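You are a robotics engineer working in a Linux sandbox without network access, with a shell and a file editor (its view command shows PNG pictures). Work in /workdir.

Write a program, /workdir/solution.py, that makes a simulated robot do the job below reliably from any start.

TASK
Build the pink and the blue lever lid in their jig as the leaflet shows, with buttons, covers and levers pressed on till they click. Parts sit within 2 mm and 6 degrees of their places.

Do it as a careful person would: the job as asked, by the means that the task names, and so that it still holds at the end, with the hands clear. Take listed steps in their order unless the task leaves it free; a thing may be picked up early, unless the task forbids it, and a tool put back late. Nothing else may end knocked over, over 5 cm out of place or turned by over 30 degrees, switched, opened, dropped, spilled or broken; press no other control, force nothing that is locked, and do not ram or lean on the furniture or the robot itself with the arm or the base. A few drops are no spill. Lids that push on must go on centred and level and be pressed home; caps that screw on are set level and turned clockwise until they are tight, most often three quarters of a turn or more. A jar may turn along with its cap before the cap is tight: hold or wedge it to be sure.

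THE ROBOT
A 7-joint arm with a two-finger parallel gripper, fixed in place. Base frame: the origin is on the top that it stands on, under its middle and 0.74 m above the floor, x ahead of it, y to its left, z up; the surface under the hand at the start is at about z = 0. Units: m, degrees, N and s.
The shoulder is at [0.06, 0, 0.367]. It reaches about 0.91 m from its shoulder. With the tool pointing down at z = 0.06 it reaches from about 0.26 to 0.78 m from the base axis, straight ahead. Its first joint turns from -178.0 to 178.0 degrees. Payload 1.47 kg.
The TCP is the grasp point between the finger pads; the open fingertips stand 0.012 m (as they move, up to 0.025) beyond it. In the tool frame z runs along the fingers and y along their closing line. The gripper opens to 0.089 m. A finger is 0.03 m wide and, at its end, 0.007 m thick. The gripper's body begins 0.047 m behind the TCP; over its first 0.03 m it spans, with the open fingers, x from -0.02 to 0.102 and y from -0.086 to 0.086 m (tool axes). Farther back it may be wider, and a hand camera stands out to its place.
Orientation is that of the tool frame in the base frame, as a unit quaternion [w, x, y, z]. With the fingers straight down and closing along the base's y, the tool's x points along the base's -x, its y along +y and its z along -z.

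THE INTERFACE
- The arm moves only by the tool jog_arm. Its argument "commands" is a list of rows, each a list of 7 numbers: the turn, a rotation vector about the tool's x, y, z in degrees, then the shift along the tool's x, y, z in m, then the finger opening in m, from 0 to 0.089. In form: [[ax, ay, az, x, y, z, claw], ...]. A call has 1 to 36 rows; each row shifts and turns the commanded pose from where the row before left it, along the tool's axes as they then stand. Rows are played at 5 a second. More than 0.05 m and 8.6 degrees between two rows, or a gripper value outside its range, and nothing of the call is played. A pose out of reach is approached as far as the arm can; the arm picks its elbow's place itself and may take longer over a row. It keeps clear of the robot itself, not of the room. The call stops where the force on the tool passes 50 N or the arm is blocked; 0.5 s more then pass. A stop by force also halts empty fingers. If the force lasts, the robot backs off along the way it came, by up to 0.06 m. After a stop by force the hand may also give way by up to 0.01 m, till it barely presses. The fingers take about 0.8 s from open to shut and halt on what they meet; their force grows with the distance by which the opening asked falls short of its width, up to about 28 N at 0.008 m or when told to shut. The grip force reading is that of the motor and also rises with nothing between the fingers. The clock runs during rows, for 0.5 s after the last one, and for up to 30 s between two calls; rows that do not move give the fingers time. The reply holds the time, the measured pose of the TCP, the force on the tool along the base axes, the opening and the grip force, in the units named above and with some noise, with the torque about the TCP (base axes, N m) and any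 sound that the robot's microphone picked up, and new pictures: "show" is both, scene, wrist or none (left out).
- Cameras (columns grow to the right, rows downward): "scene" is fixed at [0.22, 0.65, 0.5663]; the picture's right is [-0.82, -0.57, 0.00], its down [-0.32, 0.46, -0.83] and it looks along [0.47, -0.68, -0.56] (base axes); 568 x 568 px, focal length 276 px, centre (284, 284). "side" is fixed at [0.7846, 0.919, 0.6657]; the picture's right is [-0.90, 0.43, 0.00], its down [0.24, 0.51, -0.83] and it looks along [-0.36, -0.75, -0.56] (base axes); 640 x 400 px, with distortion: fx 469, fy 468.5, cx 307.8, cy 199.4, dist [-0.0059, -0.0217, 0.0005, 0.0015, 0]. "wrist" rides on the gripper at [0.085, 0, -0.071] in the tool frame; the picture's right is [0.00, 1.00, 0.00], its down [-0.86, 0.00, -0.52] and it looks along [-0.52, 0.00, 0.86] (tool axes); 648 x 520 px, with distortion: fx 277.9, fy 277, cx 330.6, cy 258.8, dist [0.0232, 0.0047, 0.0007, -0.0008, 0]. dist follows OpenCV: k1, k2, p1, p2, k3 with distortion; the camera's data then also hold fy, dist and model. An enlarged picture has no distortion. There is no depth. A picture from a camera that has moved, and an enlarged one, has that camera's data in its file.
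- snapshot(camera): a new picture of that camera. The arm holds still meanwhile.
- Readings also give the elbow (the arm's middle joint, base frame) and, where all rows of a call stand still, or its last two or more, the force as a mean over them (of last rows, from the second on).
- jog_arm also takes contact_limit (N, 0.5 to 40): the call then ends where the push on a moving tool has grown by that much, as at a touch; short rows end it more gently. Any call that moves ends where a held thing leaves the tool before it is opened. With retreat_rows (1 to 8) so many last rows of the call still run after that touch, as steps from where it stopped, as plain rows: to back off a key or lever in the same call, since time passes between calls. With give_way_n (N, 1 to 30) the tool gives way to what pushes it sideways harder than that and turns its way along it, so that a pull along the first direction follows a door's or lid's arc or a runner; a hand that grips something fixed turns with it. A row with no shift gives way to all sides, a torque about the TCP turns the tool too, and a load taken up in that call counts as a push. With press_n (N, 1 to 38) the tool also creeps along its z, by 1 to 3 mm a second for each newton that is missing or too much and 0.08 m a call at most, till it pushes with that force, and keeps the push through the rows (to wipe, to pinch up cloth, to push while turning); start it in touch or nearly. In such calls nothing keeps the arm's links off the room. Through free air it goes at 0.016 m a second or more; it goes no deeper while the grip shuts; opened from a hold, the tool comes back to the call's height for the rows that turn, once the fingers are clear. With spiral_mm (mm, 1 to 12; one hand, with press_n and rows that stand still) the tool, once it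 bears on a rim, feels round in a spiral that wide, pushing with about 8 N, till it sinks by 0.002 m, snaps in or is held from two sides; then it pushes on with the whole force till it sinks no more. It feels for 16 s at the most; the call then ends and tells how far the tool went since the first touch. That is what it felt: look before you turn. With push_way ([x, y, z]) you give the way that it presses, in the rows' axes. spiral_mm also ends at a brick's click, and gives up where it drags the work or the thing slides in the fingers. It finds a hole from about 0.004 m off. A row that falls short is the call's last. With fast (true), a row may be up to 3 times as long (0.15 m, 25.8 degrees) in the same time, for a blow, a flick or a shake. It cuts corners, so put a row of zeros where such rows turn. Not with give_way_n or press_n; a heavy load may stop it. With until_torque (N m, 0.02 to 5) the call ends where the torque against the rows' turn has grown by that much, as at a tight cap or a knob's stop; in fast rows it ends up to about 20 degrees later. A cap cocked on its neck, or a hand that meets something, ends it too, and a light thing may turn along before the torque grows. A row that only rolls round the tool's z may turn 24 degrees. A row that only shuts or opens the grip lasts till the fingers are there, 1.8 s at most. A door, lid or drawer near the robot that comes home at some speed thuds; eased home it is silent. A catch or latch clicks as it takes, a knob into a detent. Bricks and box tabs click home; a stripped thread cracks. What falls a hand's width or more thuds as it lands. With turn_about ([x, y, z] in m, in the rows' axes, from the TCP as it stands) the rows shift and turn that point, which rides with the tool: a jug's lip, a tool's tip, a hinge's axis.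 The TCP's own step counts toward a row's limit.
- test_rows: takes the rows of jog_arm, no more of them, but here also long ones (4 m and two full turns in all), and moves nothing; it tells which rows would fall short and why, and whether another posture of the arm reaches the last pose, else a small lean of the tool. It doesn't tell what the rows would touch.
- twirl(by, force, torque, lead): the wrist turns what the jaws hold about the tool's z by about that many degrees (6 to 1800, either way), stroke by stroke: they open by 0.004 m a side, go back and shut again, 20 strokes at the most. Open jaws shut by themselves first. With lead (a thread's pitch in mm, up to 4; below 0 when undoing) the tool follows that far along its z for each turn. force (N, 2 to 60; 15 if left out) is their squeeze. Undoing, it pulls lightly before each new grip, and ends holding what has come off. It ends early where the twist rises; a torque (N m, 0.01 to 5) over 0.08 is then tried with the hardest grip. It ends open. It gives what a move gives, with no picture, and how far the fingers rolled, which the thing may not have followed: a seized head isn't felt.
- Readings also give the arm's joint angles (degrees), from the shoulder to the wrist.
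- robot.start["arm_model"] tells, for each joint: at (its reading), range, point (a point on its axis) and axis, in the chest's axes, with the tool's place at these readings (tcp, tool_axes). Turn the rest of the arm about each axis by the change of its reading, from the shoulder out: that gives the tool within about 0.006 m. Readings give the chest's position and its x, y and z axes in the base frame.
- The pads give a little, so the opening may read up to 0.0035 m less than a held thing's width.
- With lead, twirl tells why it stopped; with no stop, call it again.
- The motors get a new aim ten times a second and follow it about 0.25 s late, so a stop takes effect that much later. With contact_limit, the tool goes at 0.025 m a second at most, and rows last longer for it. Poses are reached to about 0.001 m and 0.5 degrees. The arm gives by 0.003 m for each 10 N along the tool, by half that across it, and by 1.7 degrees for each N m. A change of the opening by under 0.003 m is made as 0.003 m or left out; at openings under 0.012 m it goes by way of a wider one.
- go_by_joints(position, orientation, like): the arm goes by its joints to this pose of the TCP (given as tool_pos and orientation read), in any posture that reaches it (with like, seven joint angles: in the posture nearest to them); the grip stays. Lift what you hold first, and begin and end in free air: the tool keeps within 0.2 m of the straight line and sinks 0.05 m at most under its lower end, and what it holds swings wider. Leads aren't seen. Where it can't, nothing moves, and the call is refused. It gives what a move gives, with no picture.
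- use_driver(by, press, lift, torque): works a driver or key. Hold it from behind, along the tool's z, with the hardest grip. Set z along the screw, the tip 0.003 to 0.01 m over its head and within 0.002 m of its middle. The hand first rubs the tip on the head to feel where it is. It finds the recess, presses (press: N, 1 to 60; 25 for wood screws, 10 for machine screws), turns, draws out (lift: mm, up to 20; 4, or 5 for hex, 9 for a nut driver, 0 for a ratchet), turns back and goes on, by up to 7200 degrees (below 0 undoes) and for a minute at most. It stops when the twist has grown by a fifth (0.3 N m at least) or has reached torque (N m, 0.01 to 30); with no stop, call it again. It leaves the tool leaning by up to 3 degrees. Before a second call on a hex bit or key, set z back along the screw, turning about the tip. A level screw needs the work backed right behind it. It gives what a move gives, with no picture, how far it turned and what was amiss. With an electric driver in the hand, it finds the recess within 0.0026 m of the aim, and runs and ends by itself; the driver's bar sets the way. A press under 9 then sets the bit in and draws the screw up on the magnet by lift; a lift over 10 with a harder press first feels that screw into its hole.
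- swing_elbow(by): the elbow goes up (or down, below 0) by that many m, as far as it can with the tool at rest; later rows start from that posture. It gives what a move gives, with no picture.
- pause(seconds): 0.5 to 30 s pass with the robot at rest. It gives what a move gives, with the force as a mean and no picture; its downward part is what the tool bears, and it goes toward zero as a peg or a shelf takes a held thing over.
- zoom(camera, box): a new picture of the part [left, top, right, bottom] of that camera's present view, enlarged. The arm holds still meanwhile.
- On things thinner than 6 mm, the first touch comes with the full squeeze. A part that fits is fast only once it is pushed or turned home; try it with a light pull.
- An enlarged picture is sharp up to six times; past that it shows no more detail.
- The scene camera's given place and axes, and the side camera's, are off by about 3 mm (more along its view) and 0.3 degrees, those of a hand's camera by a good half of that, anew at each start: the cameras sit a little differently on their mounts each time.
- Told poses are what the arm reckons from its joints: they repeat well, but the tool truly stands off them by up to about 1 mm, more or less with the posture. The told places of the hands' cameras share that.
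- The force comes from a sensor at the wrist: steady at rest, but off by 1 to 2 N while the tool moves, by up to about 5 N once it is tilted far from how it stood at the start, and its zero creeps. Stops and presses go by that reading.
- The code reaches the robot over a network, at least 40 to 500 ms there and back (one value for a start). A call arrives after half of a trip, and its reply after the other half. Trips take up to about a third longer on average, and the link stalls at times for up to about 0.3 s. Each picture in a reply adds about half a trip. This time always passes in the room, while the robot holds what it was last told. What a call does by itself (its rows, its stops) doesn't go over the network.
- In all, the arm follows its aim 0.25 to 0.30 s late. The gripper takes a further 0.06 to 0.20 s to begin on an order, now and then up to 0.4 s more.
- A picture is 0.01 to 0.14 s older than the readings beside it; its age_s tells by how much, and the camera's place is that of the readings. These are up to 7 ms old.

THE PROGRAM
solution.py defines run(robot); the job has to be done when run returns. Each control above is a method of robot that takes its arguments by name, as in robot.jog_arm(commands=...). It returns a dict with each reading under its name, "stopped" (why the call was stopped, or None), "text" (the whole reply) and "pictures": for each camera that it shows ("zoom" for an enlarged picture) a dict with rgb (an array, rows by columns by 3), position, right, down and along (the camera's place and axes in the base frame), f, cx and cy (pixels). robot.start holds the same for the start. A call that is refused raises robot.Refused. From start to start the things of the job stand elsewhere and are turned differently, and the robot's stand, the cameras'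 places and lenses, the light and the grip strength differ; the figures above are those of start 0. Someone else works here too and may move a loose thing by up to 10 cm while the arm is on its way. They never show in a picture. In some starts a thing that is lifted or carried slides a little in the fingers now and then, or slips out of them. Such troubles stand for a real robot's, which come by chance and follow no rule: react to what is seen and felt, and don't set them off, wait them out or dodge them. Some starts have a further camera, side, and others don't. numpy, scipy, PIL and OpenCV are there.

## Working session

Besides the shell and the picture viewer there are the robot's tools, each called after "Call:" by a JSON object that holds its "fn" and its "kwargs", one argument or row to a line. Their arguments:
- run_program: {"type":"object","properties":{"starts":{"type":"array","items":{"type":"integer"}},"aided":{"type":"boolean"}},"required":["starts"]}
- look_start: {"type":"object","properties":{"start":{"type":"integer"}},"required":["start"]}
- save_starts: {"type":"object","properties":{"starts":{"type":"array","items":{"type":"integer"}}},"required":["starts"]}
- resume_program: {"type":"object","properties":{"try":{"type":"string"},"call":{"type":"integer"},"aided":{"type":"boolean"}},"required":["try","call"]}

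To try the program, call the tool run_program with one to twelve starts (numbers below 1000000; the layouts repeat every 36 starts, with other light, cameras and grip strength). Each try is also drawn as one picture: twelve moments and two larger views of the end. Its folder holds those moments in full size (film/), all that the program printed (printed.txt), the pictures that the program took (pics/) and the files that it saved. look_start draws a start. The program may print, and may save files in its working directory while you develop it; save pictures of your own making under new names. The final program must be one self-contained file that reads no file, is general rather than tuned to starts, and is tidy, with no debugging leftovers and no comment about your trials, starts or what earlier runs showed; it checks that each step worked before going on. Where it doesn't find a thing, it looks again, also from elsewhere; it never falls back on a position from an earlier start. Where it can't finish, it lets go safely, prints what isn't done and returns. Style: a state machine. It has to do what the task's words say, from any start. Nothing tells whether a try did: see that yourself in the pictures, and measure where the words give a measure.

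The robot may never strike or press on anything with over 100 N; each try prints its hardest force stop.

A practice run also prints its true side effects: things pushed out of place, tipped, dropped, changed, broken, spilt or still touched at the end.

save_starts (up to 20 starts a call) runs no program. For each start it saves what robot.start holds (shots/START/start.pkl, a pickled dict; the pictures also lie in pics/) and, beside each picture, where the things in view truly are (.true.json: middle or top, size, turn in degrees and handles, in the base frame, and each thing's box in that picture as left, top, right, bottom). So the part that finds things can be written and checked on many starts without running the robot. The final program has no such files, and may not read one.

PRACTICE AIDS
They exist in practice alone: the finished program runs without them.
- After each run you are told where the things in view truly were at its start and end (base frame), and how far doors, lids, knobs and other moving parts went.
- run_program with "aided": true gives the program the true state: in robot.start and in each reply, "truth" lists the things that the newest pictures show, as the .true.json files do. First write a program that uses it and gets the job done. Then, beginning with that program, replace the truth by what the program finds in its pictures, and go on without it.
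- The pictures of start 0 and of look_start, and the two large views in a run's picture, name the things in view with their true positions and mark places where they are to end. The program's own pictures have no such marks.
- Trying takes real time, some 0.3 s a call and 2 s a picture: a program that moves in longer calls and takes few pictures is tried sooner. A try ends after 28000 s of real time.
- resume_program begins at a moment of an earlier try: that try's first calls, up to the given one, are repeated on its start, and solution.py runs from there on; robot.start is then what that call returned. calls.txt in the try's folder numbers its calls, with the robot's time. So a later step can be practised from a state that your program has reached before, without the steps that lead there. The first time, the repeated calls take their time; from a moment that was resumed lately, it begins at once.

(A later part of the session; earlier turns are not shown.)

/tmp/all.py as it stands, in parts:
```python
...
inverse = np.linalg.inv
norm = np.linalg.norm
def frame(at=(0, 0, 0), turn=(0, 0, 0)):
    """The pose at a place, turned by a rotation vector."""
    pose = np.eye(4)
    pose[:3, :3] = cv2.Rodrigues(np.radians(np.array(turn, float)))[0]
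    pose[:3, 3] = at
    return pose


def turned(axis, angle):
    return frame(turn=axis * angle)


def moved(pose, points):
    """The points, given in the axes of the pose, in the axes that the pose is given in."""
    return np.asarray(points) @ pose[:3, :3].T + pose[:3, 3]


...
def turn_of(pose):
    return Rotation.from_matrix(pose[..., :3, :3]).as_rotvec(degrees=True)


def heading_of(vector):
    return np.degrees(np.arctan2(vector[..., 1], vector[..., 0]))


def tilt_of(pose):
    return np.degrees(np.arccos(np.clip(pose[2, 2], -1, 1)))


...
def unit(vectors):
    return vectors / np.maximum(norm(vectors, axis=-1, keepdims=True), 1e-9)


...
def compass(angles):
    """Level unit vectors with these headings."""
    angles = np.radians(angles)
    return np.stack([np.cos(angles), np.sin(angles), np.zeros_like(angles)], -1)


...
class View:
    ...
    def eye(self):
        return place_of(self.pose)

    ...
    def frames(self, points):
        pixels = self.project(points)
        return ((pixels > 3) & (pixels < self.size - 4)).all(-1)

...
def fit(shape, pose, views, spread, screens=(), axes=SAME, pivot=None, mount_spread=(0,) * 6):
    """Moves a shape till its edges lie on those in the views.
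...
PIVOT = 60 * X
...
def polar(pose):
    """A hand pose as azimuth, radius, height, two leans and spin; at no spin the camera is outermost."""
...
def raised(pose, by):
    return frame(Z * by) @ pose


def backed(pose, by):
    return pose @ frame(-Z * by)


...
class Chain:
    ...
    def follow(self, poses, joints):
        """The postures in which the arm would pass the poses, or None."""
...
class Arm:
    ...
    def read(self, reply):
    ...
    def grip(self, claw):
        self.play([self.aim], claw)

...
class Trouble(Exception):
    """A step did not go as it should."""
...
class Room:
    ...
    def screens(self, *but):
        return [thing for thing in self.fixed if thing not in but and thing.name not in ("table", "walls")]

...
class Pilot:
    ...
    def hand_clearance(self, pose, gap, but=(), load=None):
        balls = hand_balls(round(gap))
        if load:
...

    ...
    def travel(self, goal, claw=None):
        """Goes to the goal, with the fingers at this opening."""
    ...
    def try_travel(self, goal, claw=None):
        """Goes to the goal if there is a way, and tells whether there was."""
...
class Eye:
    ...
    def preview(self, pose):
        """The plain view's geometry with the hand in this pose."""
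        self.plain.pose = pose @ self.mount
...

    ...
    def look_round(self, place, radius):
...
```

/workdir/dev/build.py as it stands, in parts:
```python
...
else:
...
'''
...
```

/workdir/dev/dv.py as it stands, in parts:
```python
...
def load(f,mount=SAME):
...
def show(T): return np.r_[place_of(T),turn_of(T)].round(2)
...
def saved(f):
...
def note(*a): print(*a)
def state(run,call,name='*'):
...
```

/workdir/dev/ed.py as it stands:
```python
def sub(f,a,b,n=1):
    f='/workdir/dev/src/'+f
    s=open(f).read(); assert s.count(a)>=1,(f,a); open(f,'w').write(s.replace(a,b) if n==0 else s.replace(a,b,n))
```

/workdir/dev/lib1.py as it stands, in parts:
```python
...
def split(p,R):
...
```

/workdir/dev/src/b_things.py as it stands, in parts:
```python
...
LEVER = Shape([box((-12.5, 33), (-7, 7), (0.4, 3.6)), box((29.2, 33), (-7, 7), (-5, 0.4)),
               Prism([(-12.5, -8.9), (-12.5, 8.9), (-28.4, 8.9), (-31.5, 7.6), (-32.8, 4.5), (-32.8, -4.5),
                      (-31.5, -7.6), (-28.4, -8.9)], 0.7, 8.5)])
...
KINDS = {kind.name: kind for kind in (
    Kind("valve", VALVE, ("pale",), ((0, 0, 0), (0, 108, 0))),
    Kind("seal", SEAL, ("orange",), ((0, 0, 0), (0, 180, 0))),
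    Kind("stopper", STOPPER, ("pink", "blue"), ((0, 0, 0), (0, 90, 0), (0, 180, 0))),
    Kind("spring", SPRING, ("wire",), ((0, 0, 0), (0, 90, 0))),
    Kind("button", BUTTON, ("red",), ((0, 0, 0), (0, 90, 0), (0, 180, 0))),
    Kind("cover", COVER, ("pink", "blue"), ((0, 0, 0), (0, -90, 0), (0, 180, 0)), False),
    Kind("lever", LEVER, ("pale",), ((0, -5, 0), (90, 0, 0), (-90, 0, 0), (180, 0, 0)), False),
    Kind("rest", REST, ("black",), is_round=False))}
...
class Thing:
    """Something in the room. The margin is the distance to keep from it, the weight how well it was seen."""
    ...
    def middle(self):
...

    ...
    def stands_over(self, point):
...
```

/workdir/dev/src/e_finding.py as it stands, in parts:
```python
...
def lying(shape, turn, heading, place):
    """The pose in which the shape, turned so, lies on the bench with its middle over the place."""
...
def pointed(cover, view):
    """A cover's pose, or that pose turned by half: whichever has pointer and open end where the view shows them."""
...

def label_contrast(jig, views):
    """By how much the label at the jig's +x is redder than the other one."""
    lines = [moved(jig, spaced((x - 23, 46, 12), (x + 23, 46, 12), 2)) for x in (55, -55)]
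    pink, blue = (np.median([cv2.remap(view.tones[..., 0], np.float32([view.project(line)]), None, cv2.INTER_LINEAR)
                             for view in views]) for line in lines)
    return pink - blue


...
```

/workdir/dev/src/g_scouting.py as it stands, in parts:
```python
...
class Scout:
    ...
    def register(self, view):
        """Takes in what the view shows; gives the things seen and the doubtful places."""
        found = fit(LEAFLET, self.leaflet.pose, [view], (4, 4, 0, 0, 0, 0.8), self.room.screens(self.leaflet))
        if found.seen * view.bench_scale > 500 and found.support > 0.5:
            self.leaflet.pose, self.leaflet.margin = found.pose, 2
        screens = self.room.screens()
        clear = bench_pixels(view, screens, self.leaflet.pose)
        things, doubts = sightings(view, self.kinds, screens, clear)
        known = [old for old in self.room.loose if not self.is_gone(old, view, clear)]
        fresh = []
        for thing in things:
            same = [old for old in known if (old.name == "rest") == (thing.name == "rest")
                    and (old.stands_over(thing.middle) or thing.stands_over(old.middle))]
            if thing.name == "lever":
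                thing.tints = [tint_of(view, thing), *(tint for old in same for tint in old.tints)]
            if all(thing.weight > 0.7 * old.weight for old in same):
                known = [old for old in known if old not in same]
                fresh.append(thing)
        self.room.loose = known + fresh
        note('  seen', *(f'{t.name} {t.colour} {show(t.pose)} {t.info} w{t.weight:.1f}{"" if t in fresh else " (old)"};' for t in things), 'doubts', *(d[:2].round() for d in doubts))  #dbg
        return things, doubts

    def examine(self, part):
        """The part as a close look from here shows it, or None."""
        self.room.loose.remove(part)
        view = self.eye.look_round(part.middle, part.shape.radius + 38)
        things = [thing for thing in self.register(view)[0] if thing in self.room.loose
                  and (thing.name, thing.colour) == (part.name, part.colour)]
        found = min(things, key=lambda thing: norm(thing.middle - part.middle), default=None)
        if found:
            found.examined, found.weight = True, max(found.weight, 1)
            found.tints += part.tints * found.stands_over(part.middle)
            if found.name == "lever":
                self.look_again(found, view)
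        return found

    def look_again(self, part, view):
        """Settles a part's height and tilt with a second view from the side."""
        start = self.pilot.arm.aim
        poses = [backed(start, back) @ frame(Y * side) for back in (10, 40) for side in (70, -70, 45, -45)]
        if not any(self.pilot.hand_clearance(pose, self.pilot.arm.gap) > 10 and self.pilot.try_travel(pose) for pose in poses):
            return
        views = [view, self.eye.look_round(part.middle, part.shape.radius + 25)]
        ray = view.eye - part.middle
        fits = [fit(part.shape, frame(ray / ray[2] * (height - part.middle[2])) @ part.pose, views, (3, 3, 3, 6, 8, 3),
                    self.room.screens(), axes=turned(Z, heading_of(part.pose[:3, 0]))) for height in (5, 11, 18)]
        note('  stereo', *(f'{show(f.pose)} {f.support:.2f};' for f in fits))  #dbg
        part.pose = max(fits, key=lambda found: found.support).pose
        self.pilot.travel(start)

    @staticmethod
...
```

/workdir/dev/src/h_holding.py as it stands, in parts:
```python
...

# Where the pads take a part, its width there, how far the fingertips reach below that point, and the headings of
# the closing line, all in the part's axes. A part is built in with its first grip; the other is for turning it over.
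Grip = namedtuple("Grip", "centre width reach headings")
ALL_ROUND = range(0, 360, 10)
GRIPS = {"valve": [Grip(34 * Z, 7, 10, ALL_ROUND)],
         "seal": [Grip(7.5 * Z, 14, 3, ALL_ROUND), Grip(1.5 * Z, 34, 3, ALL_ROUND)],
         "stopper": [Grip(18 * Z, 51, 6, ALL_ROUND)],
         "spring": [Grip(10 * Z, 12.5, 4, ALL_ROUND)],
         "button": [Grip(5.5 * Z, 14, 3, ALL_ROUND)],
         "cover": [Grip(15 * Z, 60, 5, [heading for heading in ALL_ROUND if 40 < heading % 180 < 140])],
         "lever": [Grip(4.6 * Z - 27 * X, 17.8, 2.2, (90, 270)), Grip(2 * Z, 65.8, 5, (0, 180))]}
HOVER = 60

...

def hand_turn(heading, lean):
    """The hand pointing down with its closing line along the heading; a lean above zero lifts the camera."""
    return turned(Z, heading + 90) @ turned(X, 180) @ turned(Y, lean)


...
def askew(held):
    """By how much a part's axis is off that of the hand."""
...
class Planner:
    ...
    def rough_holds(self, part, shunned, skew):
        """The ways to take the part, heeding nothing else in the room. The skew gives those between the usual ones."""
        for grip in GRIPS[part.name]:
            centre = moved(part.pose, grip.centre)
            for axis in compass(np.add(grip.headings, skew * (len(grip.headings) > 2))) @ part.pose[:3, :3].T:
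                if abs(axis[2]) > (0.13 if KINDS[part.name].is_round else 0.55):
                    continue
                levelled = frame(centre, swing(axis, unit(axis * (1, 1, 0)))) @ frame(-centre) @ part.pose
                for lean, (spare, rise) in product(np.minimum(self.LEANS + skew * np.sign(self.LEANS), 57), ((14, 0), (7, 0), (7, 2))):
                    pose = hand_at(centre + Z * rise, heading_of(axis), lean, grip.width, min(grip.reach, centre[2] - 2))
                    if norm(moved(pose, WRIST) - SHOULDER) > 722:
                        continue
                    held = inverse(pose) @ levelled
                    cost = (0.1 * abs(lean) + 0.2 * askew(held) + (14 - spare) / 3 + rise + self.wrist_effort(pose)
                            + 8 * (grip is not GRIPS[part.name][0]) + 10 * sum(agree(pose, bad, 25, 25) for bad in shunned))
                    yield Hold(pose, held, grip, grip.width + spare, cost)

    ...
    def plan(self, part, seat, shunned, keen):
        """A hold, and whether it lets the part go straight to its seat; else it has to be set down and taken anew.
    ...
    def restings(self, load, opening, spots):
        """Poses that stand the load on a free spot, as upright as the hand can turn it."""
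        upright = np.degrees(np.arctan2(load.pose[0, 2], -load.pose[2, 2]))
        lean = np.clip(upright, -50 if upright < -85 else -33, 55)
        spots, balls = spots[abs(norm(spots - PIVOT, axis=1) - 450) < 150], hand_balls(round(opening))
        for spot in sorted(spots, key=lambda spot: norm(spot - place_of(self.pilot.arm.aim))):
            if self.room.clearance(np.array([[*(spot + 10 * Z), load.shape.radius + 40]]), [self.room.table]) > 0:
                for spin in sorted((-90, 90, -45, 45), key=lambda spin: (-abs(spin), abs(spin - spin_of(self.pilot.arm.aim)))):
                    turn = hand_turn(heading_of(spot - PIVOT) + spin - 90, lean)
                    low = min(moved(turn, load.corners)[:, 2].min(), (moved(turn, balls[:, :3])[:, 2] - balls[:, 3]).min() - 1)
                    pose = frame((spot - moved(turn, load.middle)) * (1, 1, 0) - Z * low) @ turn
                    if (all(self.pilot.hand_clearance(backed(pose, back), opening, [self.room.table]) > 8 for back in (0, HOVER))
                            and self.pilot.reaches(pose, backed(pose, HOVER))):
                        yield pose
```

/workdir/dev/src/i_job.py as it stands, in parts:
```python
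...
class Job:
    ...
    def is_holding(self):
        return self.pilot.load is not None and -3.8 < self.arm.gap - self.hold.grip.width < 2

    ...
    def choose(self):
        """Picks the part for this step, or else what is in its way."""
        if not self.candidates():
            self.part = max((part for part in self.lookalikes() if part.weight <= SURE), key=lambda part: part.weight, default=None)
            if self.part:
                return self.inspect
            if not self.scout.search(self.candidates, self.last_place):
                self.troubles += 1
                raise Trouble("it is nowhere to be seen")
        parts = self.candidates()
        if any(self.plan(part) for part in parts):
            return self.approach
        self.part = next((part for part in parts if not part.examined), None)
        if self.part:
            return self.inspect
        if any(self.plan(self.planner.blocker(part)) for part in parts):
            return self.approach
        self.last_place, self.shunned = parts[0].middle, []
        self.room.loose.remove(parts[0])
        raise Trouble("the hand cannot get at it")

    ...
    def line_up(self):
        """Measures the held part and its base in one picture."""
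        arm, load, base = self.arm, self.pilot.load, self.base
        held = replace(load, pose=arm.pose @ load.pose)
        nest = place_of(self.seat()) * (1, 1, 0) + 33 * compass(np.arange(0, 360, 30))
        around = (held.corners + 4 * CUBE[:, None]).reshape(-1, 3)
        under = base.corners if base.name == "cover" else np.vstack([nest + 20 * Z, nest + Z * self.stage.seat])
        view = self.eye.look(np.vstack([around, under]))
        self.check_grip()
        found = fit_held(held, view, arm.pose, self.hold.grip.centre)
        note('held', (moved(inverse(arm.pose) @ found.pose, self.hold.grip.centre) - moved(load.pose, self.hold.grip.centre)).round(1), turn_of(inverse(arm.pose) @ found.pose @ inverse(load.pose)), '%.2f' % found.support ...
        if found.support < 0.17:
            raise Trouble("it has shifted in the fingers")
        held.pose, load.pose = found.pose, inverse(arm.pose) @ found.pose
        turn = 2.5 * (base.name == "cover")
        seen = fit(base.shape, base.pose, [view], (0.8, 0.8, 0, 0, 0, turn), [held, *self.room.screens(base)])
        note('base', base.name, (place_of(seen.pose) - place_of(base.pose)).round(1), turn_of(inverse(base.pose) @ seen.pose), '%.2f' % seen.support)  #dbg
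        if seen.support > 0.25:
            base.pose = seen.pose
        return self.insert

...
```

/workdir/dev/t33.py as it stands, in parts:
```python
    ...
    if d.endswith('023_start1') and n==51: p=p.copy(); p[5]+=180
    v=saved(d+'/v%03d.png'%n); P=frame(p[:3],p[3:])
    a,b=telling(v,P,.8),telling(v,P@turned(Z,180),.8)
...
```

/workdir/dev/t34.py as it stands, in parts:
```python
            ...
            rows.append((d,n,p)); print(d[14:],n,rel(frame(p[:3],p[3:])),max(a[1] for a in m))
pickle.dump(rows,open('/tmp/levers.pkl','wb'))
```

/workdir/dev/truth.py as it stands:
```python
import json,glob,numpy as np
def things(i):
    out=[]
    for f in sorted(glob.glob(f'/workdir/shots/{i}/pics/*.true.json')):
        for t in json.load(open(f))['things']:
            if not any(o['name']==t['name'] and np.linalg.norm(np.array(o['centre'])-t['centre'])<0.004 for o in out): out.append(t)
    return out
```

View /tmp/a.png

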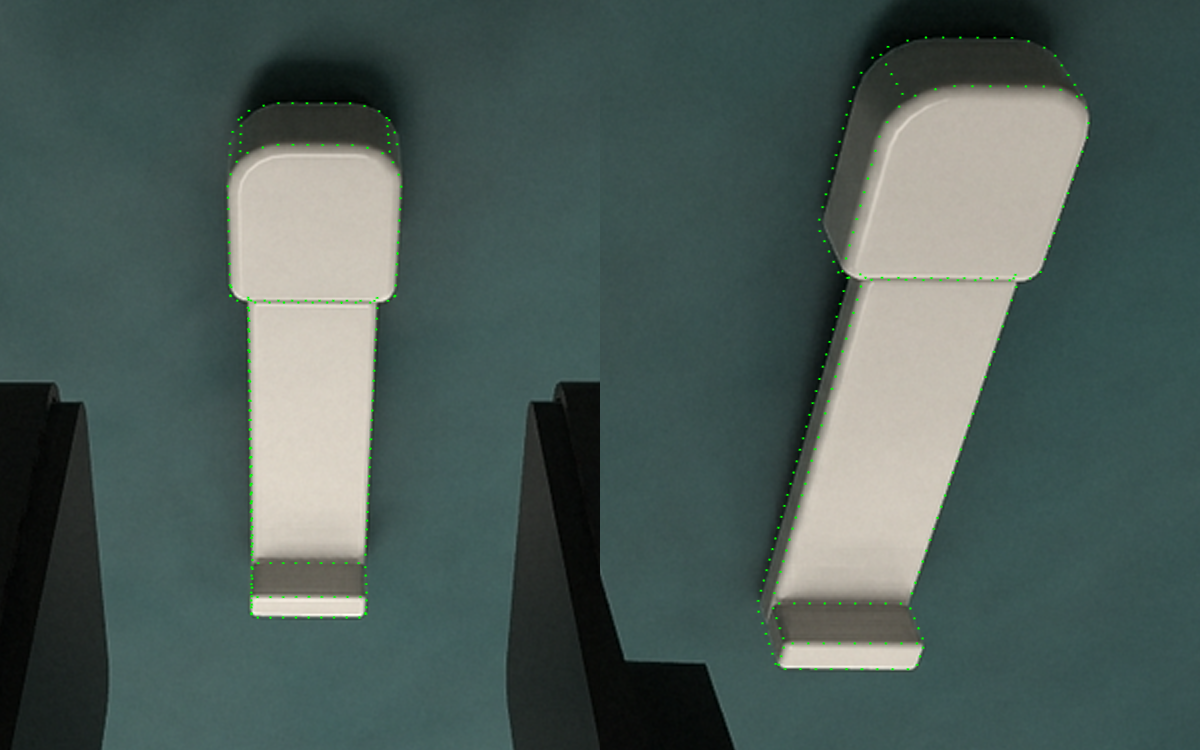

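```bash
cd /workdir/runs; for d in 0*; do [ -f $d/log.txt ] && awk -v d=$d '/^STATE/{s=$0} /left the tool/&&/^   t/{print d, s, "|", substr($0,1,60)} /TROUBLE it slipped/{print d, s, "| slipped"} /TROUBLE it has shifted/{print d,s,"| shifted"}' $d/log.txt; done | cut -c1-170; cd ../dev; python3 - <<'E'
from truth import *
for i in range(18):
    print(i,[(np.round(t['centre'][2],3)) for t in things(i) if 'lever' in t['name']])
E
```

```text
017_start2 STATE carry seal pink 208 s |    t212.2 [ -4.7 446.3 101.4   0.1  -0.  154.8] J [  -8.   2
018_start0 STATE grasp valve blue 172 s |    t151.6 [ 32.7 700.3 108.8   0.   -0.   -2.8] J [32. 64.  
018_start1 STATE set_down seal pink 345 s |    t260.2 [ 79.5 437.3  38.5   9.3  -0.1  89.7] J [  71.   3
018_start1 STATE set_down seal pink 345 s | slipped
018_start1 STATE carry cover blue 807 s |    t670.7 [ 53.9 366.4 132.4  -0.2   0.5 -22.6] J [ 53.   4.
023_start1 STATE set_down lever blue 702 s call 509 | slipped
023_start1 STATE insert lever blue 734 s call 537 |    t753.1 [ 62.4 345.7 110.5   2.7   1.3 118.4] J [  55.    
0 [np.float64(0.005), np.float64(0.005)]
1 [np.float64(0.005), np.float64(0.008)]
2 [np.float64(0.005), np.float64(0.018)]
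3 [np.float64(0.005), np.float64(0.005)]
4 [np.float64(0.005), np.float64(0.006)]
5 [np.float64(0.01), np.float64(0.005)]
6 [np.float64(0.005), np.float64(0.006)]
7 [np.float64(0.005), np.float64(0.005)]
8 [np.float64(0.005), np.float64(0.005)]
9 [np.float64(0.005), np.float64(0.005)]
10 [np.float64(0.005), np.float64(0.018)]
11 [np.float64(0.005), np.float64(0.005)]
12 [np.float64(0.005), np.float64(0.005)]
13 [np.float64(0.005), np.float64(0.005)]
14 [np.float64(0.005), np.float64(0.005)]
15 [np.float64(0.005), np.float64(0.005)]
16 [np.float64(0.005), np.float64(0.012)]
17 [np.float64(0.005), np.float64(0.005)]
```

```bash
cd /workdir/dev; python3 - <<'E'
from ed import sub
sub('b_things.py','((0, -5, 0), (90, 0, 0), (-90, 0, 0), (180, 0, 0)), False)','((0, -5, 0), (90, 0, 0), (-90, 0, 0), (179.7, 0, -10)), False)')
sub('g_scouting.py','''            if thing.name == "lever":
                thing.tints''','''            if thing.name == "cover" and tilt_of(thing.pose) < 40:
                thing.pose = pointed(thing, view)
            if thing.name == "lever":
                thing.tints''')
sub('g_scouting.py','''        found = min(things, key=lambda thing: norm(thing.middle - part.middle), default=None)
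        if found:
''','''        found = min(things, key=lambda thing: norm(thing.middle - part.middle), default=None) or self.follow(part, view)
        if found:
''')
sub('g_scouting.py','''    def look_again(self, part, view):
        """Settles a part's height and tilt with a second view from the side."""
        start = self.pilot.arm.aim
        poses = [backed(start, back) @ frame(Y * side) for back in (10, 40) for side in (70, -70, 45, -45)]
        if not any(self.pilot.hand_clearance(pose, self.pilot.arm.gap) > 10 and self.pilot.try_travel(pose) for pose in poses):
            return
        views = [view, self.eye.look_round(part.middle, part.shape.radius + 25)]
        ray = view.eye - part.middle
        fits = [fit(part.shape, frame(ray / ray[2] * (height - part.middle[2])) @ part.pose, views, (3, 3, 3, 6, 8, 3),
                    self.room.screens(), axes=turned(Z, heading_of(part.pose[:3, 0]))) for height in (5, 11, 18)]
        note('  stereo', *(f'{show(f.pose)} {f.support:.2f};' for f in fits))  #dbg
        part.pose = max(fits, key=lambda found: found.support).pose
        self.pilot.travel(start)
''','''    def follow(self, part, view):
        """The part where its edges show near its last place, though its colour does not; or None."""
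        if any(thing.stands_over(part.middle) for thing in self.room.loose):
            return None
        found = fit(part.shape, part.pose, [view], (2, 2, 0, 0, 0, 3), self.room.screens())
        note('  follow', show(found.pose), '%.2f' % found.support)  #dbg
        if found.support < 0.35:
            return None
        self.room.loose.append(replace(part, pose=found.pose, tints=[]))
        return self.room.loose[-1]

    def look_again(self, lever, view):
        """Settles with a second view, from its side, how a lever lies."""
        start, across = self.pilot.arm.aim, unit(np.cross(lever.pose[:3, 0], Z))
        poses = [frame(across * side + Z * rise) @ start for rise in (10, 40) for side in (70, -70, 45, -45)]
        if any(self.pilot.hand_clearance(pose, self.pilot.arm.gap) > 10 and self.eye.preview(pose).frames(lever.corners).all()
               and self.pilot.try_travel(pose) for pose in poses):
            views = [view, self.eye.look_round(lever.middle, lever.shape.radius + 25)]
            lever.pose = fit_lever(lever, views, self.room.screens())
            self.pilot.travel(start)
''')
sub('e_finding.py','''def label_contrast(''','''def fit_lever(lever, views, screens):
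    """How a lever lies: on any of its faces, flat on the bench or else propped up on something."""
    heading, ray = heading_of(lever.pose[:3, 0]), views[0].eye - lever.middle
    ranked = []
    for turn, rise in product(KINDS["lever"].lies, (0, 6, 13)):
        height = moved(lying(LEVER, turn, 0, 0 * Z), LEVER.middle)[2] + rise
        pose = raised(lying(LEVER, turn, heading, lever.middle + ray / ray[2] * (height - lever.middle[2])), rise)
        spread = (3, 3, 3, 6, 8, 3) if rise else (3, 3, 0.4, 0.5, 0.5, 3)
        found = fit(LEVER, pose, views, spread, screens, axes=turned(Z, heading))
        sunk = max(0, -1.5 - moved(found.pose, LEVER.corners)[:, 2].min())
        ranked.append((found.support + 0.04 * (not rise) - 0.05 * sunk, found.pose))
    note('  stereo', *(f'{show(p)} {s:.2f};' for s, p in sorted(ranked, key=lambda pair: -pair[0])[:1]), np.round([100 * s for s, p in ranked]))  #dbg
    return max(ranked, key=lambda pair: pair[0])[1]


def label_contrast(''')
E
cat > t35.py <<'E'
from dv import *
import re
def rel(p): 
    h=heading_of(p[:3,0]); return np.r_[moved(p,LEVER.middle),h,turn_of(turned(Z,-h)@p)].round(1)
for d,n,p in pickle.load(open('/tmp/levers.pkl','rb')):
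    L=open(d+'/log.txt').read().split('\n'); i=L.index('   view %d'%(n-1))
    l=[l for l in L[i:i+4] if l.startswith('  seen')][0]
    ps=[np.array(m.split(),float) for m in re.findall(r'lever pale \[([^\]]*)\]',l)]
    q=min(ps,key=lambda q:norm(q[:2]-p[:2]))
    vs=[saved(d+'/v%03d.png'%k) for k in (n-1,n)]
    t=time.time(); print(d[14:],n,rel(frame(p[:3],p[3:])),end=' ')
    P=fit_lever(Thing('lever',LEVER,frame(q[:3],q[3:])),vs,[]); print('      ->',rel(P),'%.1fs'%(time.time()-t))
E
python3 t35.py | sed -e 's/  */ /g' -e 's/\[ /[/g' | sed -e 's/stereo \[[^]]*\]//' | paste - - | cut -c1-230
```

```text
018_start0 69 [554.4 379.4 4.4 -49.1 0.2 -4.7 0. ]  0.73; [73. 69. 69. 19. 19. 22. 19. 10. 19. 45. 50. 49.]	 -> [554.4 379.4 4.3 -49.1 0.1 -4.8 0. ] 1.3s
018_start0 82 [303.3 365.2 5.7 -34.2 1.2 -3.9 0. ]  0.63; [63. 62. 62. 15. 21. 21. 19. 21. 21. 47. 44. 44.]	 -> [303.4 365. 5. -34. 0.2 -4.5 0. ] 1.3s
018_start0 84 [303.9 364.7 4.3 -34. 0.8 -4.8 0. ]  0.72; [72. 68. 68. 22. 18. 22. 22. 21. 21. 46. 46. 46.]	 -> [303.9 364.7 4.2 -33.9 0.2 -4.9 0. ] 1.4s
018_start0 88 [466.4 62.4 5.1 -44.4 -1.6 -5.5 -0.1]  0.69; [69. 67. 67. 19. 26. 25. 18. 24. 20. 44. 43. 41.]	 -> [466.4 62.4 4.9 -44.4 -0.4 -5.3 -0. ] 1.2s
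018_start2 58 [472.7 129.3 4.3 69.3 -1.5 -5.2 -0.1]  0.65; [65. 63. 62. 23. 18. 18. 21. 25. 23. 48. 45. 37.]	 -> [472.6 129.3 4.3 69.2 -0.4 -5.1 -0. ] 1.2s
018_start2 62 [261.1 -317.6 17.6 -44.9 -1.8 -0.4 -0. ]  0.66; [24. 66. 66. 18. 18. 26. 17. 26. 23. 24. 45. 44.]	 -> [261.1 -317.6 17.7 -44.9 -1.8 -0.4 -0. ] 1.2s
018_start2 64 [328.1 -216.2 4.5 51.4 -1.2 -5.1 -0.1]  0.71; [71. 68. 68. 18. 14. 23. 17. 22. 24. 49. 47. 47.]	 -> [328. -216.2 4.3 51.4 -0.2 -5.1 -0. ] 1.2s
018_start2 66 [327.9 -216.4 3.8 51.5 -1. -4.8 -0. ]  0.75; [75. 72. 72. 17. 8. 23. 17. 22. 23. 50. 51. 41.]	 -> [327.9 -216.3 3.7 51.4 -0.1 -4.8 -0. ] 1.1s
018_start4 63 [265.5 -367.3 5.1 75.3 -1.6 -5.8 -0.1]  0.54; [53. 54. 54. 18. 16. 21. 17. 12. 15. 40. 39. 29.]	 -> [265.6 -367.2 5.1 75.2 -1.5 -5.9 -0.1] 1.1s
018_start4 67 [19.1 -392.2 5.5 -110.4 -2.4 -2.9 -0.1]  0.67; [64. 67. 63. 32. 26. 25. 33. 28. 26. 58. 56. 51.]	 -> [19.1 -392.2 5.5 -110.4 -2.4 -3. -0.1] 1.2s
018_start4 69 [9.6 -475.1 4. -96.5 0.4 -5.2 0. ]  0.84; [84. 80. 80. 28. 26. 28. 26. 24. 19. 66. 62. 60.]	 -> [9.6 -475.1 4. -96.5 0.1 -5.1 0. ] 1.2s
018_start4 71 [10. -475.1 4.2 -96.2 -2.1 -5.4 -0.1]  0.68; [68. 67. 67. 19. 18. 19. 18. 19. 15. 42. 44. 40.]	 -> [10.1 -475.1 4.2 -96.3 -0.5 -5.2 -0. ] 1.2s
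022_start5 150 [478.5 380.4 11.2 -58.8 1.5 -14.2 0.2]  0.58; [30. 58. 58. 18. 15. 20. 18. 21. 16. 24. 41. 41.]	 -> [478.4 380.4 11.3 -58.7 1.4 -14. 0.2] 1.3s
022_start5 152 [466.3 412. 4.9 -45.2 0.8 -4.5 0. ]  0.64; [64. 61. 60. 15. 17. 19. 19. 11. 20. 45. 45. 45.]	 -> [466.3 411.8 4.6 -45. 0.2 -4.8 0. ] 1.3s
022_start5 168 [466.3 411.9 5.2 -45.2 -3.1 -6. -0.2]  0.59; [56. 59. 58. 19. 17. 20. 18. 21. 22. 45. 42. 34.]	 -> [466.3 411.9 5.3 -45.2 -3. -6. -0.2] 1.2s
022_start5 178 [193.3 -321.7 4.9 -146.8 1.6 -4.7 0.1]  0.74; [74. 70. 70. 19. 19. 19. 22. 13. 20. 46. 48. 48.]	 -> [193.1 -321.7 4.6 -146.7 0.2 -4.8 0. ] 1.3s
022_start5 180 [252.6 -351.9 5.2 28.3 -0.1 -4.4 -0. ]  0.69; [69. 67. 67. 16. 22. 23. 20. 18. 20. 45. 46. 46.]	 -> [252.7 -351.8 4.9 28.4 0. -4.6 0. ] 1.3s
022_start5 182 [252.7 -351.9 4.8 28.3 -0.4 -4.5 -0. ]  0.70; [70. 66. 66. 15. 22. 22. 24. 22. 19. 48. 46. 45.]	 -> [252.7 -351.8 4.5 28.3 -0.1 -4.7 -0. ] 1.3s
022_start5 184 [231.4 -373.4 4.9 25.2 -0.7 -4.4 -0. ]  0.70; [70. 68. 67. 18. 21. 23. 20. 10. 18. 43. 47. 47.]	 -> [231.4 -373.3 4.7 25.2 -0. -4.7 -0. ] 1.2s
022_start5 186 [230.7 -373.3 4. 25.1 -0.2 -5. -0. ]  0.68; [68. 64. 42. 18. 20. 20. 17. 25. 20. 41. 38. 28.]	 -> [230.7 -373.3 4. 25.2 -0. -5. -0. ] 1.0s
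023_start1 55 [238.1 538.7 4.5 115. -1.6 -5.4 -0.1]  0.67; [67. 65. 65. 18. 20. 18. 17. 22. 20. 46. 42. 41.]	 -> [238. 538.7 4.4 114.9 -0.4 -5.2 -0. ] 1.1s
023_start1 59 [443.9 33. 17.5 -82. -94.5 1.9 2.1]  0.53; [36. 34. 30. 38. 35. 39. 48. 46. 53. 33. 32. 30.]	 -> [444.4 34. 20.4 -82.7 -91.2 8.8 9.1] 1.2s
023_start1 63 [443.4 34.1 6.6 -82.2 -89.7 1.7 1.7]  0.55; [25. 24. 27. 33. 31. 35. 49. 55. 42. 23. 21. 25.]	 -> [443.8 34.4 7.2 -82.3 -92.6 1.5 1.6] 1.0s
023_start1 66 [443.6 34.6 8.3 -81.9 -89.4 1.4 1.4]  0.55; [24. 26. 25. 32. 32. 27. 55. 54. 48. 26. 28. 29.]	 -> [443.9 34.7 8.8 -81. -89.7 0.1 0.1] 1.2s
023_start1 69 [443.5 35.1 14.2 -82.2 -92. 1.4 1.4]  0.51; [26. 20. 21. 30. 38. 33. 47. 51. 50. 23. 20. 18.]	 -> [443.5 35.2 14.7 -82.2 -91.9 1.3 1.4] 1.0s
023_start1 73 [443. 35.1 9.4 -82.2 -89.8 1.2 1.2]  0.56; [23. 27. 28. 36. 39. 36. 56. 53. 46. 23. 20. 25.]	 -> [443.1 35.2 9.1 -82.3 -89.9 0.2 0.2] 1.0s
023_start1 75 [444.2 33.5 19.8 -82.3 -91.6 2.9 3. ]  0.55; [31. 30. 27. 35. 39. 35. 48. 55. 54. 27. 25. 25.]	 -> [444.2 33.5 19.5 -82.3 -91.6 2.8 2.8] 1.2s
023_start1 79 [443.6 34.8 11.4 -82.3 -92. 1.4 1.5]  0.56; [23. 22. 28. 36. 40. 35. 56. 55. 43. 23. 20. 25.]	 -> [443.4 35.1 9.2 -82.2 -89.9 0.1 0.1] 1.1s
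023_start1 81 [443.6 34.7 8.4 -82.4 -92.2 1.8 1.9]  0.53; [37. 36. 34. 35. 36. 31. 49. 48. 53. 34. 33. 31.]	 -> [444.1 34. 19.7 -82.7 -91.8 8.7 9. ] 1.2s
023_start1 84 [483.5 -72.9 5.7 132.1 -1.3 5.6 0.1]  0.69; [48. 38. 34. 18. 25. 23. 17. 23. 20. 69. 65. 64.]	 -> [481.5 -70.7 5.9 132.3 179.5 0. -10. ] 1.3s
023_start3 57 [734.3 211.4 3.8 -2.5 -2.3 -5.1 -0.1]  0.62; [61. 62. 61. 18. 17. 22. 15. 20. 22. 43. 28. 30.]	 -> [734.4 211.3 3.7 -2.5 -2.3 -5.1 -0.1] 1.2s
023_start3 61 [343.2 -347.4 5. 150.1 1.8 -4.7 0.1]  0.68; [68. 66. 65. 18. 18. 19. 22. 20. 21. 47. 43. 29.]	 -> [343.1 -347.2 4.6 150.2 0.2 -4.8 0. ] 1.3s
023_start6 58 [694.6 255.8 4.9 107.4 2.2 -4.8 0.1]  0.58; [58. 57. 57. 16. 18. 14. 20. 22. 21. 45. 39. 38.]	 -> [694.7 255.9 4.6 107.6 0.4 -4.9 0. ] 1.3s
023_start6 62 [271.8 -198.6 6.3 -138.8 0.4 -7.8 0. ]  0.72; [55. 72. 72. 15. 19. 18. 20. 14. 20. 42. 48. 48.]	 -> [271.9 -198.6 6.3 -138.8 0.4 -7.8 0. ] 1.4s
023_start7 61 [665.4 170.4 4.3 -121.2 1.4 -4.9 0.1]  0.68; [68. 65. 65. 15. 19. 18. 20. 16. 21. 43. 42. 41.]	 -> [665.4 170.4 4.2 -121.1 0.3 -5. 0. ] 1.4s
023_start7 65 [273.4 -328.3 5. 78.5 0.8 -4.7 0. ]  0.66; [66. 61. 61. 17. 18. 17. 20. 21. 20. 42. 37. 23.]	 -> [273.5 -328.3 4.8 78.7 0.2 -4.8 0. ] 1.4s
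023_start7 67 [268.5 -391.5 5.4 28.7 0.5 -4.3 0. ]  0.65; [65. 63. 62. 16. 21. 16. 21. 18. 22. 43. 44. 41.]	 -> [268.7 -391.5 5. 28.8 0.2 -4.7 0. ] 1.4s
023_start7 69 [269.4 -391.1 4.1 28.9 0.5 -4.8 0. ]  0.72; [72. 68. 68. 22. 22. 22. 18. 20. 21. 46. 44. 43.]	 -> [269.4 -391.2 4. 28.9 -0. -4.9 -0. ] 1.4s
023_start7 71 [247.6 -411.9 4.7 24.9 0.5 -4.7 0. ]  0.70; [70. 66. 65. 18. 20. 23. 20. 20. 22. 44. 46. 45.]	 -> [247.7 -412. 4.5 24.9 0.1 -4.8 0. ] 1.4s
023_start7 73 [247.5 -411.5 4.7 24.9 -0.4 -5.1 -0. ]  0.65; [65. 63. 62. 16. 21. 22. 18. 17. 19. 46. 42. 41.]	 -> [247.5 -411.5 4.6 24.9 -0.1 -5. -0. ] 1.2s
```

```bash
cd /workdir/dev; python3 - <<'E'
from ed import sub
sub('h_holding.py','''# Where the pads take a part, its width there, how far the fingertips reach below that point, and the headings of
# the closing line, all in the part's axes. A part is built in with its first grip; the other is for turning it over.
Grip = namedtuple("Grip", "centre width reach headings")
ALL_ROUND = range(0, 360, 10)
GRIPS = {"valve": [Grip(34 * Z, 7, 10, ALL_ROUND)],
         "seal": [Grip(7.5 * Z, 14, 3, ALL_ROUND), Grip(1.5 * Z, 34, 3, ALL_ROUND)],
         "stopper": [Grip(18 * Z, 51, 6, ALL_ROUND)],
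         "spring": [Grip(10 * Z, 12.5, 4, ALL_ROUND)],
         "button": [Grip(5.5 * Z, 14, 3, ALL_ROUND)],
         "cover": [Grip(15 * Z, 60, 5, [heading for heading in ALL_ROUND if 40 < heading % 180 < 140])],
         "lever": [Grip(4.6 * Z - 27 * X, 17.8, 2.2, (90, 270)), Grip(2 * Z, 65.8, 5, (0, 180))]}
''','''# Where the pads take a part, its width there, how far the fingertips reach below that point, and the closing lines,
# all in the part's axes. A part is built in with its first grip; the others are for moving it or turning it over.
Grip = namedtuple("Grip", "centre width reach lines cost")
ALL_ROUND = range(0, 360, 10)
RADII = compass(ALL_ROUND)
GRIPS = {"valve": [Grip(34 * Z, 7, 10, RADII, 0), Grip(1.6 * Z, 35, 3, RADII, 12)],
         "seal": [Grip(7.5 * Z, 14, 3, RADII, 0), Grip(1.5 * Z, 34, 3, RADII, 8)],
         "stopper": [Grip(18 * Z, 51, 6, RADII, 0)],
         "spring": [Grip(10 * Z, 12.5, 4, RADII, 0)],
         "button": [Grip(5.5 * Z, 14, 3, RADII, 0)],
         "cover": [Grip(15 * Z, 60, 5, RADII[abs(RADII[:, 1]) > 0.7], 0)],
         "lever": [Grip(4.6 * Z - 27 * X, 17.8, 2.2, (Y, -Y), 0), Grip(2 * Z + 8.3 * X, 3.2, 0.5, (Z, -Z), 0),
                   Grip(2 * Z + 8.3 * X, 14, 2, (Y, -Y), 9), Grip(2 * Z, 65.8, 5, (X, -X), 14)]}
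''')
sub('h_holding.py','''def hand_turn(heading, lean):
    """The hand pointing down with its closing line along the heading; a lean above zero lifts the camera."""
    return turned(Z, heading + 90) @ turned(X, 180) @ turned(Y, lean)
''','''def hand_turn(heading, lean, roll=0):
    """The hand pointing down with its closing line along the heading; a lean above zero lifts the camera."""
    return turned(Z, heading + 90) @ turned(X, 180 + roll) @ turned(Y, lean)
''')
sub('h_holding.py','''            for axis in compass(np.add(grip.headings, skew * (len(grip.headings) > 2))) @ part.pose[:3, :3].T:
''','''            for axis in grip.lines @ (part.pose @ turned(Z, skew * (len(grip.lines) > 2)))[:3, :3].T:
''')
sub('h_holding.py','''                            + 8 * (grip is not GRIPS[part.name][0]) + 10''','''                            + grip.cost + 10''')
sub('h_holding.py','''        """Poses that stand the load on a free spot, as upright as the hand can turn it."""
        upright = np.degrees(np.arctan2(load.pose[0, 2], -load.pose[2, 2]))
        lean = np.clip(upright, -50 if upright < -85 else -33, 55)
''','''        """Poses that stand the load on a free spot, as upright as the hand can turn it.

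        A load that is held by its faces is stood on its edge, so far tipped that it comes to lie the right way up.
        """
        upright = np.degrees(np.arctan2(load.pose[0, 2], -load.pose[2, 2]))
        lean, roll = np.clip(upright, -50 if upright < -85 else -33, 55), 0
        if abs(load.pose[1, 2]) > 0.7:
            lean, roll = np.degrees(np.arctan(load.pose[2, 0] / load.pose[0, 0])), -40 * np.sign(load.pose[1, 2])
''')
sub('h_holding.py','''hand_turn(heading_of(spot - PIVOT) + spin - 90, lean)''','''hand_turn(heading_of(spot - PIVOT) + spin - 90, lean, roll)''')
sub('i_job.py','''        return self.pilot.load is not None and -3.8 < self.arm.gap - self.hold.grip.width < 2''','''        return self.pilot.load is not None and self.arm.gap > 1 and -3.8 < self.arm.gap - self.hold.grip.width < 2''')
sub('i_job.py','''        held.pose, load.pose = found.pose, inverse(arm.pose) @ found.pose
''','''        held.pose, load.pose = found.pose, inverse(arm.pose) @ found.pose
        if load.name == "cover" and pointed(held, view) is not held.pose:
            load.pose = load.pose @ turned(Z, 180)
            raise Trouble("it is held back to front")
''')
E
python3 build.py; cat > t36.py <<'E'
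from dv import *
job=state('023_start1',390,'approach')
part=job.part; part.pose=lying(LEVER,(-90,0,0),-82.2,np.array([443.6,34.7,0]))
t=time.time(); job.plan(part); print(time.time()-t, job.hold.grip, job.hold.opening, job.hold.cost, show(job.hold.held), job.direct)
load=replace(part,pose=job.hold.held)
for p in job.planner.restings(load,job.hold.grip.width+12,job.scout.spots):
    print(polar(p), show(p@load.pose), tilt_of(p@load.pose), moved(p@load.pose,LEVER.corners)[:,2].min()); break
part.pose=lying(LEVER,(179.7,0,-10),132,np.array([481,-70,0]))
t=time.time(); job.plan(part); print(time.time()-t, job.hold.grip, job.hold.opening, job.hold.cost, polar(job.hold.pose), show(job.hold.held), job.direct)
load=replace(part,pose=job.hold.held)
for p in job.planner.restings(load,job.hold.grip.width+12,job.scout.spots):
    print(polar(p), show(p@load.pose), tilt_of(p@load.pose), moved(p@load.pose,LEVER.corners)[:,2].min()); break
E
python3 t36.py
```

```text
plan lever [441.9  34.6   8.9 -72.8  63.5 -63.5] [  3.7 386.   37.  -27.9  -2.   94.1] open 17.2 cost 22.0 False
0.5611326694488525 Grip(centre=array([8.3, 0. , 2. ]), width=3.2, reach=0.5, lines=(array([0., 0., 1.]), array([-0., -0., -1.])), cost=0) 17.2 22.00852157213938 [  21.8   -2.    20.3  -27.8 -111.6 -111.6] False
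[ 85.7 438.   32.6  -2.4  47.4 -57.9] [ 110.6  429.8    9.7  -21.1   60.9 -130.5] 49.999999999999986 1.1686733073537336
plan lever [480.9 -69.9   7.2  70.8 159.1  -3.9] [-11.3 444.9  31.3   8.4  11.2 -36.7] open 31.8 cost 34.3 False
0.5791566371917725 Grip(centre=array([-27. ,   0. ,   4.6]), width=17.8, reach=2.2, lines=(array([0., 1., 0.]), array([-0., -1., -0.])), cost=0) 31.8 34.28192710112556 [-11.3 444.9  31.3   8.4  11.2 -36.7] [-16.5   0.   28.9  31.8  -0.  177.2] False
[ 76.9 560.1  62.9  55.    1.6  91.6] [ 173.2  548.3   32.8 -136.5   13.7  105.4] 104.62974423970032 7.105427357601002e-15
```

```bash
cd /workdir/dev; python3 - <<'E'
from ed import sub
sub('h_holding.py','''# all in the part's axes. A part is built in with its first grip; the others are for moving it or turning it over.
Grip = namedtuple("Grip", "centre width reach lines cost")''','''# all in the part's axes. A part is built in with its first grip; the others are for moving it or turning it over.
# A grip is of no use for turning a part over that is more askew in the hand than the limit.
Grip = namedtuple("Grip", "centre width reach lines cost limit", defaults=[180])''')
sub('h_holding.py','''"seal": [Grip(7.5 * Z, 14, 3, RADII, 0), Grip(1.5 * Z, 34, 3, RADII, 8)]''','''"seal": [Grip(7.5 * Z, 14, 3, RADII, 0, 135), Grip(1.5 * Z, 34, 3, RADII, 8, 135)]''')
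sub('h_holding.py','''(Y, -Y), 0), Grip(2 * Z + 8.3 * X, 3.2, 0.5, (Z, -Z), 0),
                   Grip(2 * Z + 8.3 * X, 14, 2, (Y, -Y), 9),''','''(Y, -Y), 0, 100), Grip(2 * Z + 8.3 * X, 3.2, 0.5, (Z, -Z), 0),
                   Grip(2 * Z + 8.3 * X, 14, 2, (Y, -Y), 9, 100),''')
sub('h_holding.py','''                            + grip.cost + 10''','''                            + grip.cost + 25 * (askew(held) > grip.limit) + 10''')
E
python3 build.py; python3 t36.py
```

```text
plan lever [441.9  34.6   8.9 -72.8  63.5 -63.5] [  3.7 386.   37.  -27.9  -2.   94.1] open 17.2 cost 22.0 False
0.47678542137145996 Grip(centre=array([8.3, 0. , 2. ]), width=3.2, reach=0.5, lines=(array([0., 0., 1.]), array([-0., -0., -1.])), cost=0, limit=180) 17.2 22.00852157213938 [  21.8   -2.    20.3  -27.8 -111.6 -111.6] False
[ 85.7 438.   32.6  -2.4  47.4 -57.9] [ 110.6  429.8    9.7  -21.1   60.9 -130.5] 49.999999999999986 1.1686733073537336
plan lever [480.9 -69.9   7.2  70.8 159.1  -3.9] [ -9.6 425.7  26.3 -22.   17.4  51.6] open 79.8 cost 47.9 False
0.4920203685760498 Grip(centre=array([0., 0., 2.]), width=65.8, reach=5, lines=(array([1., 0., 0.]), array([-1., -0., -0.])), cost=14, limit=180) 79.8 47.93289922798818 [ -9.6 425.7  26.3 -22.   17.4  51.6] [ 10.6  -0.   15.9 -22.   22.  -88. ] False
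[ 80.6 560.1  22.5 -55.    2.  -92.1] [169.8 548.9  22.1  79.9  65.3  57.8] 96.97792407647691 12.200257934550704
```

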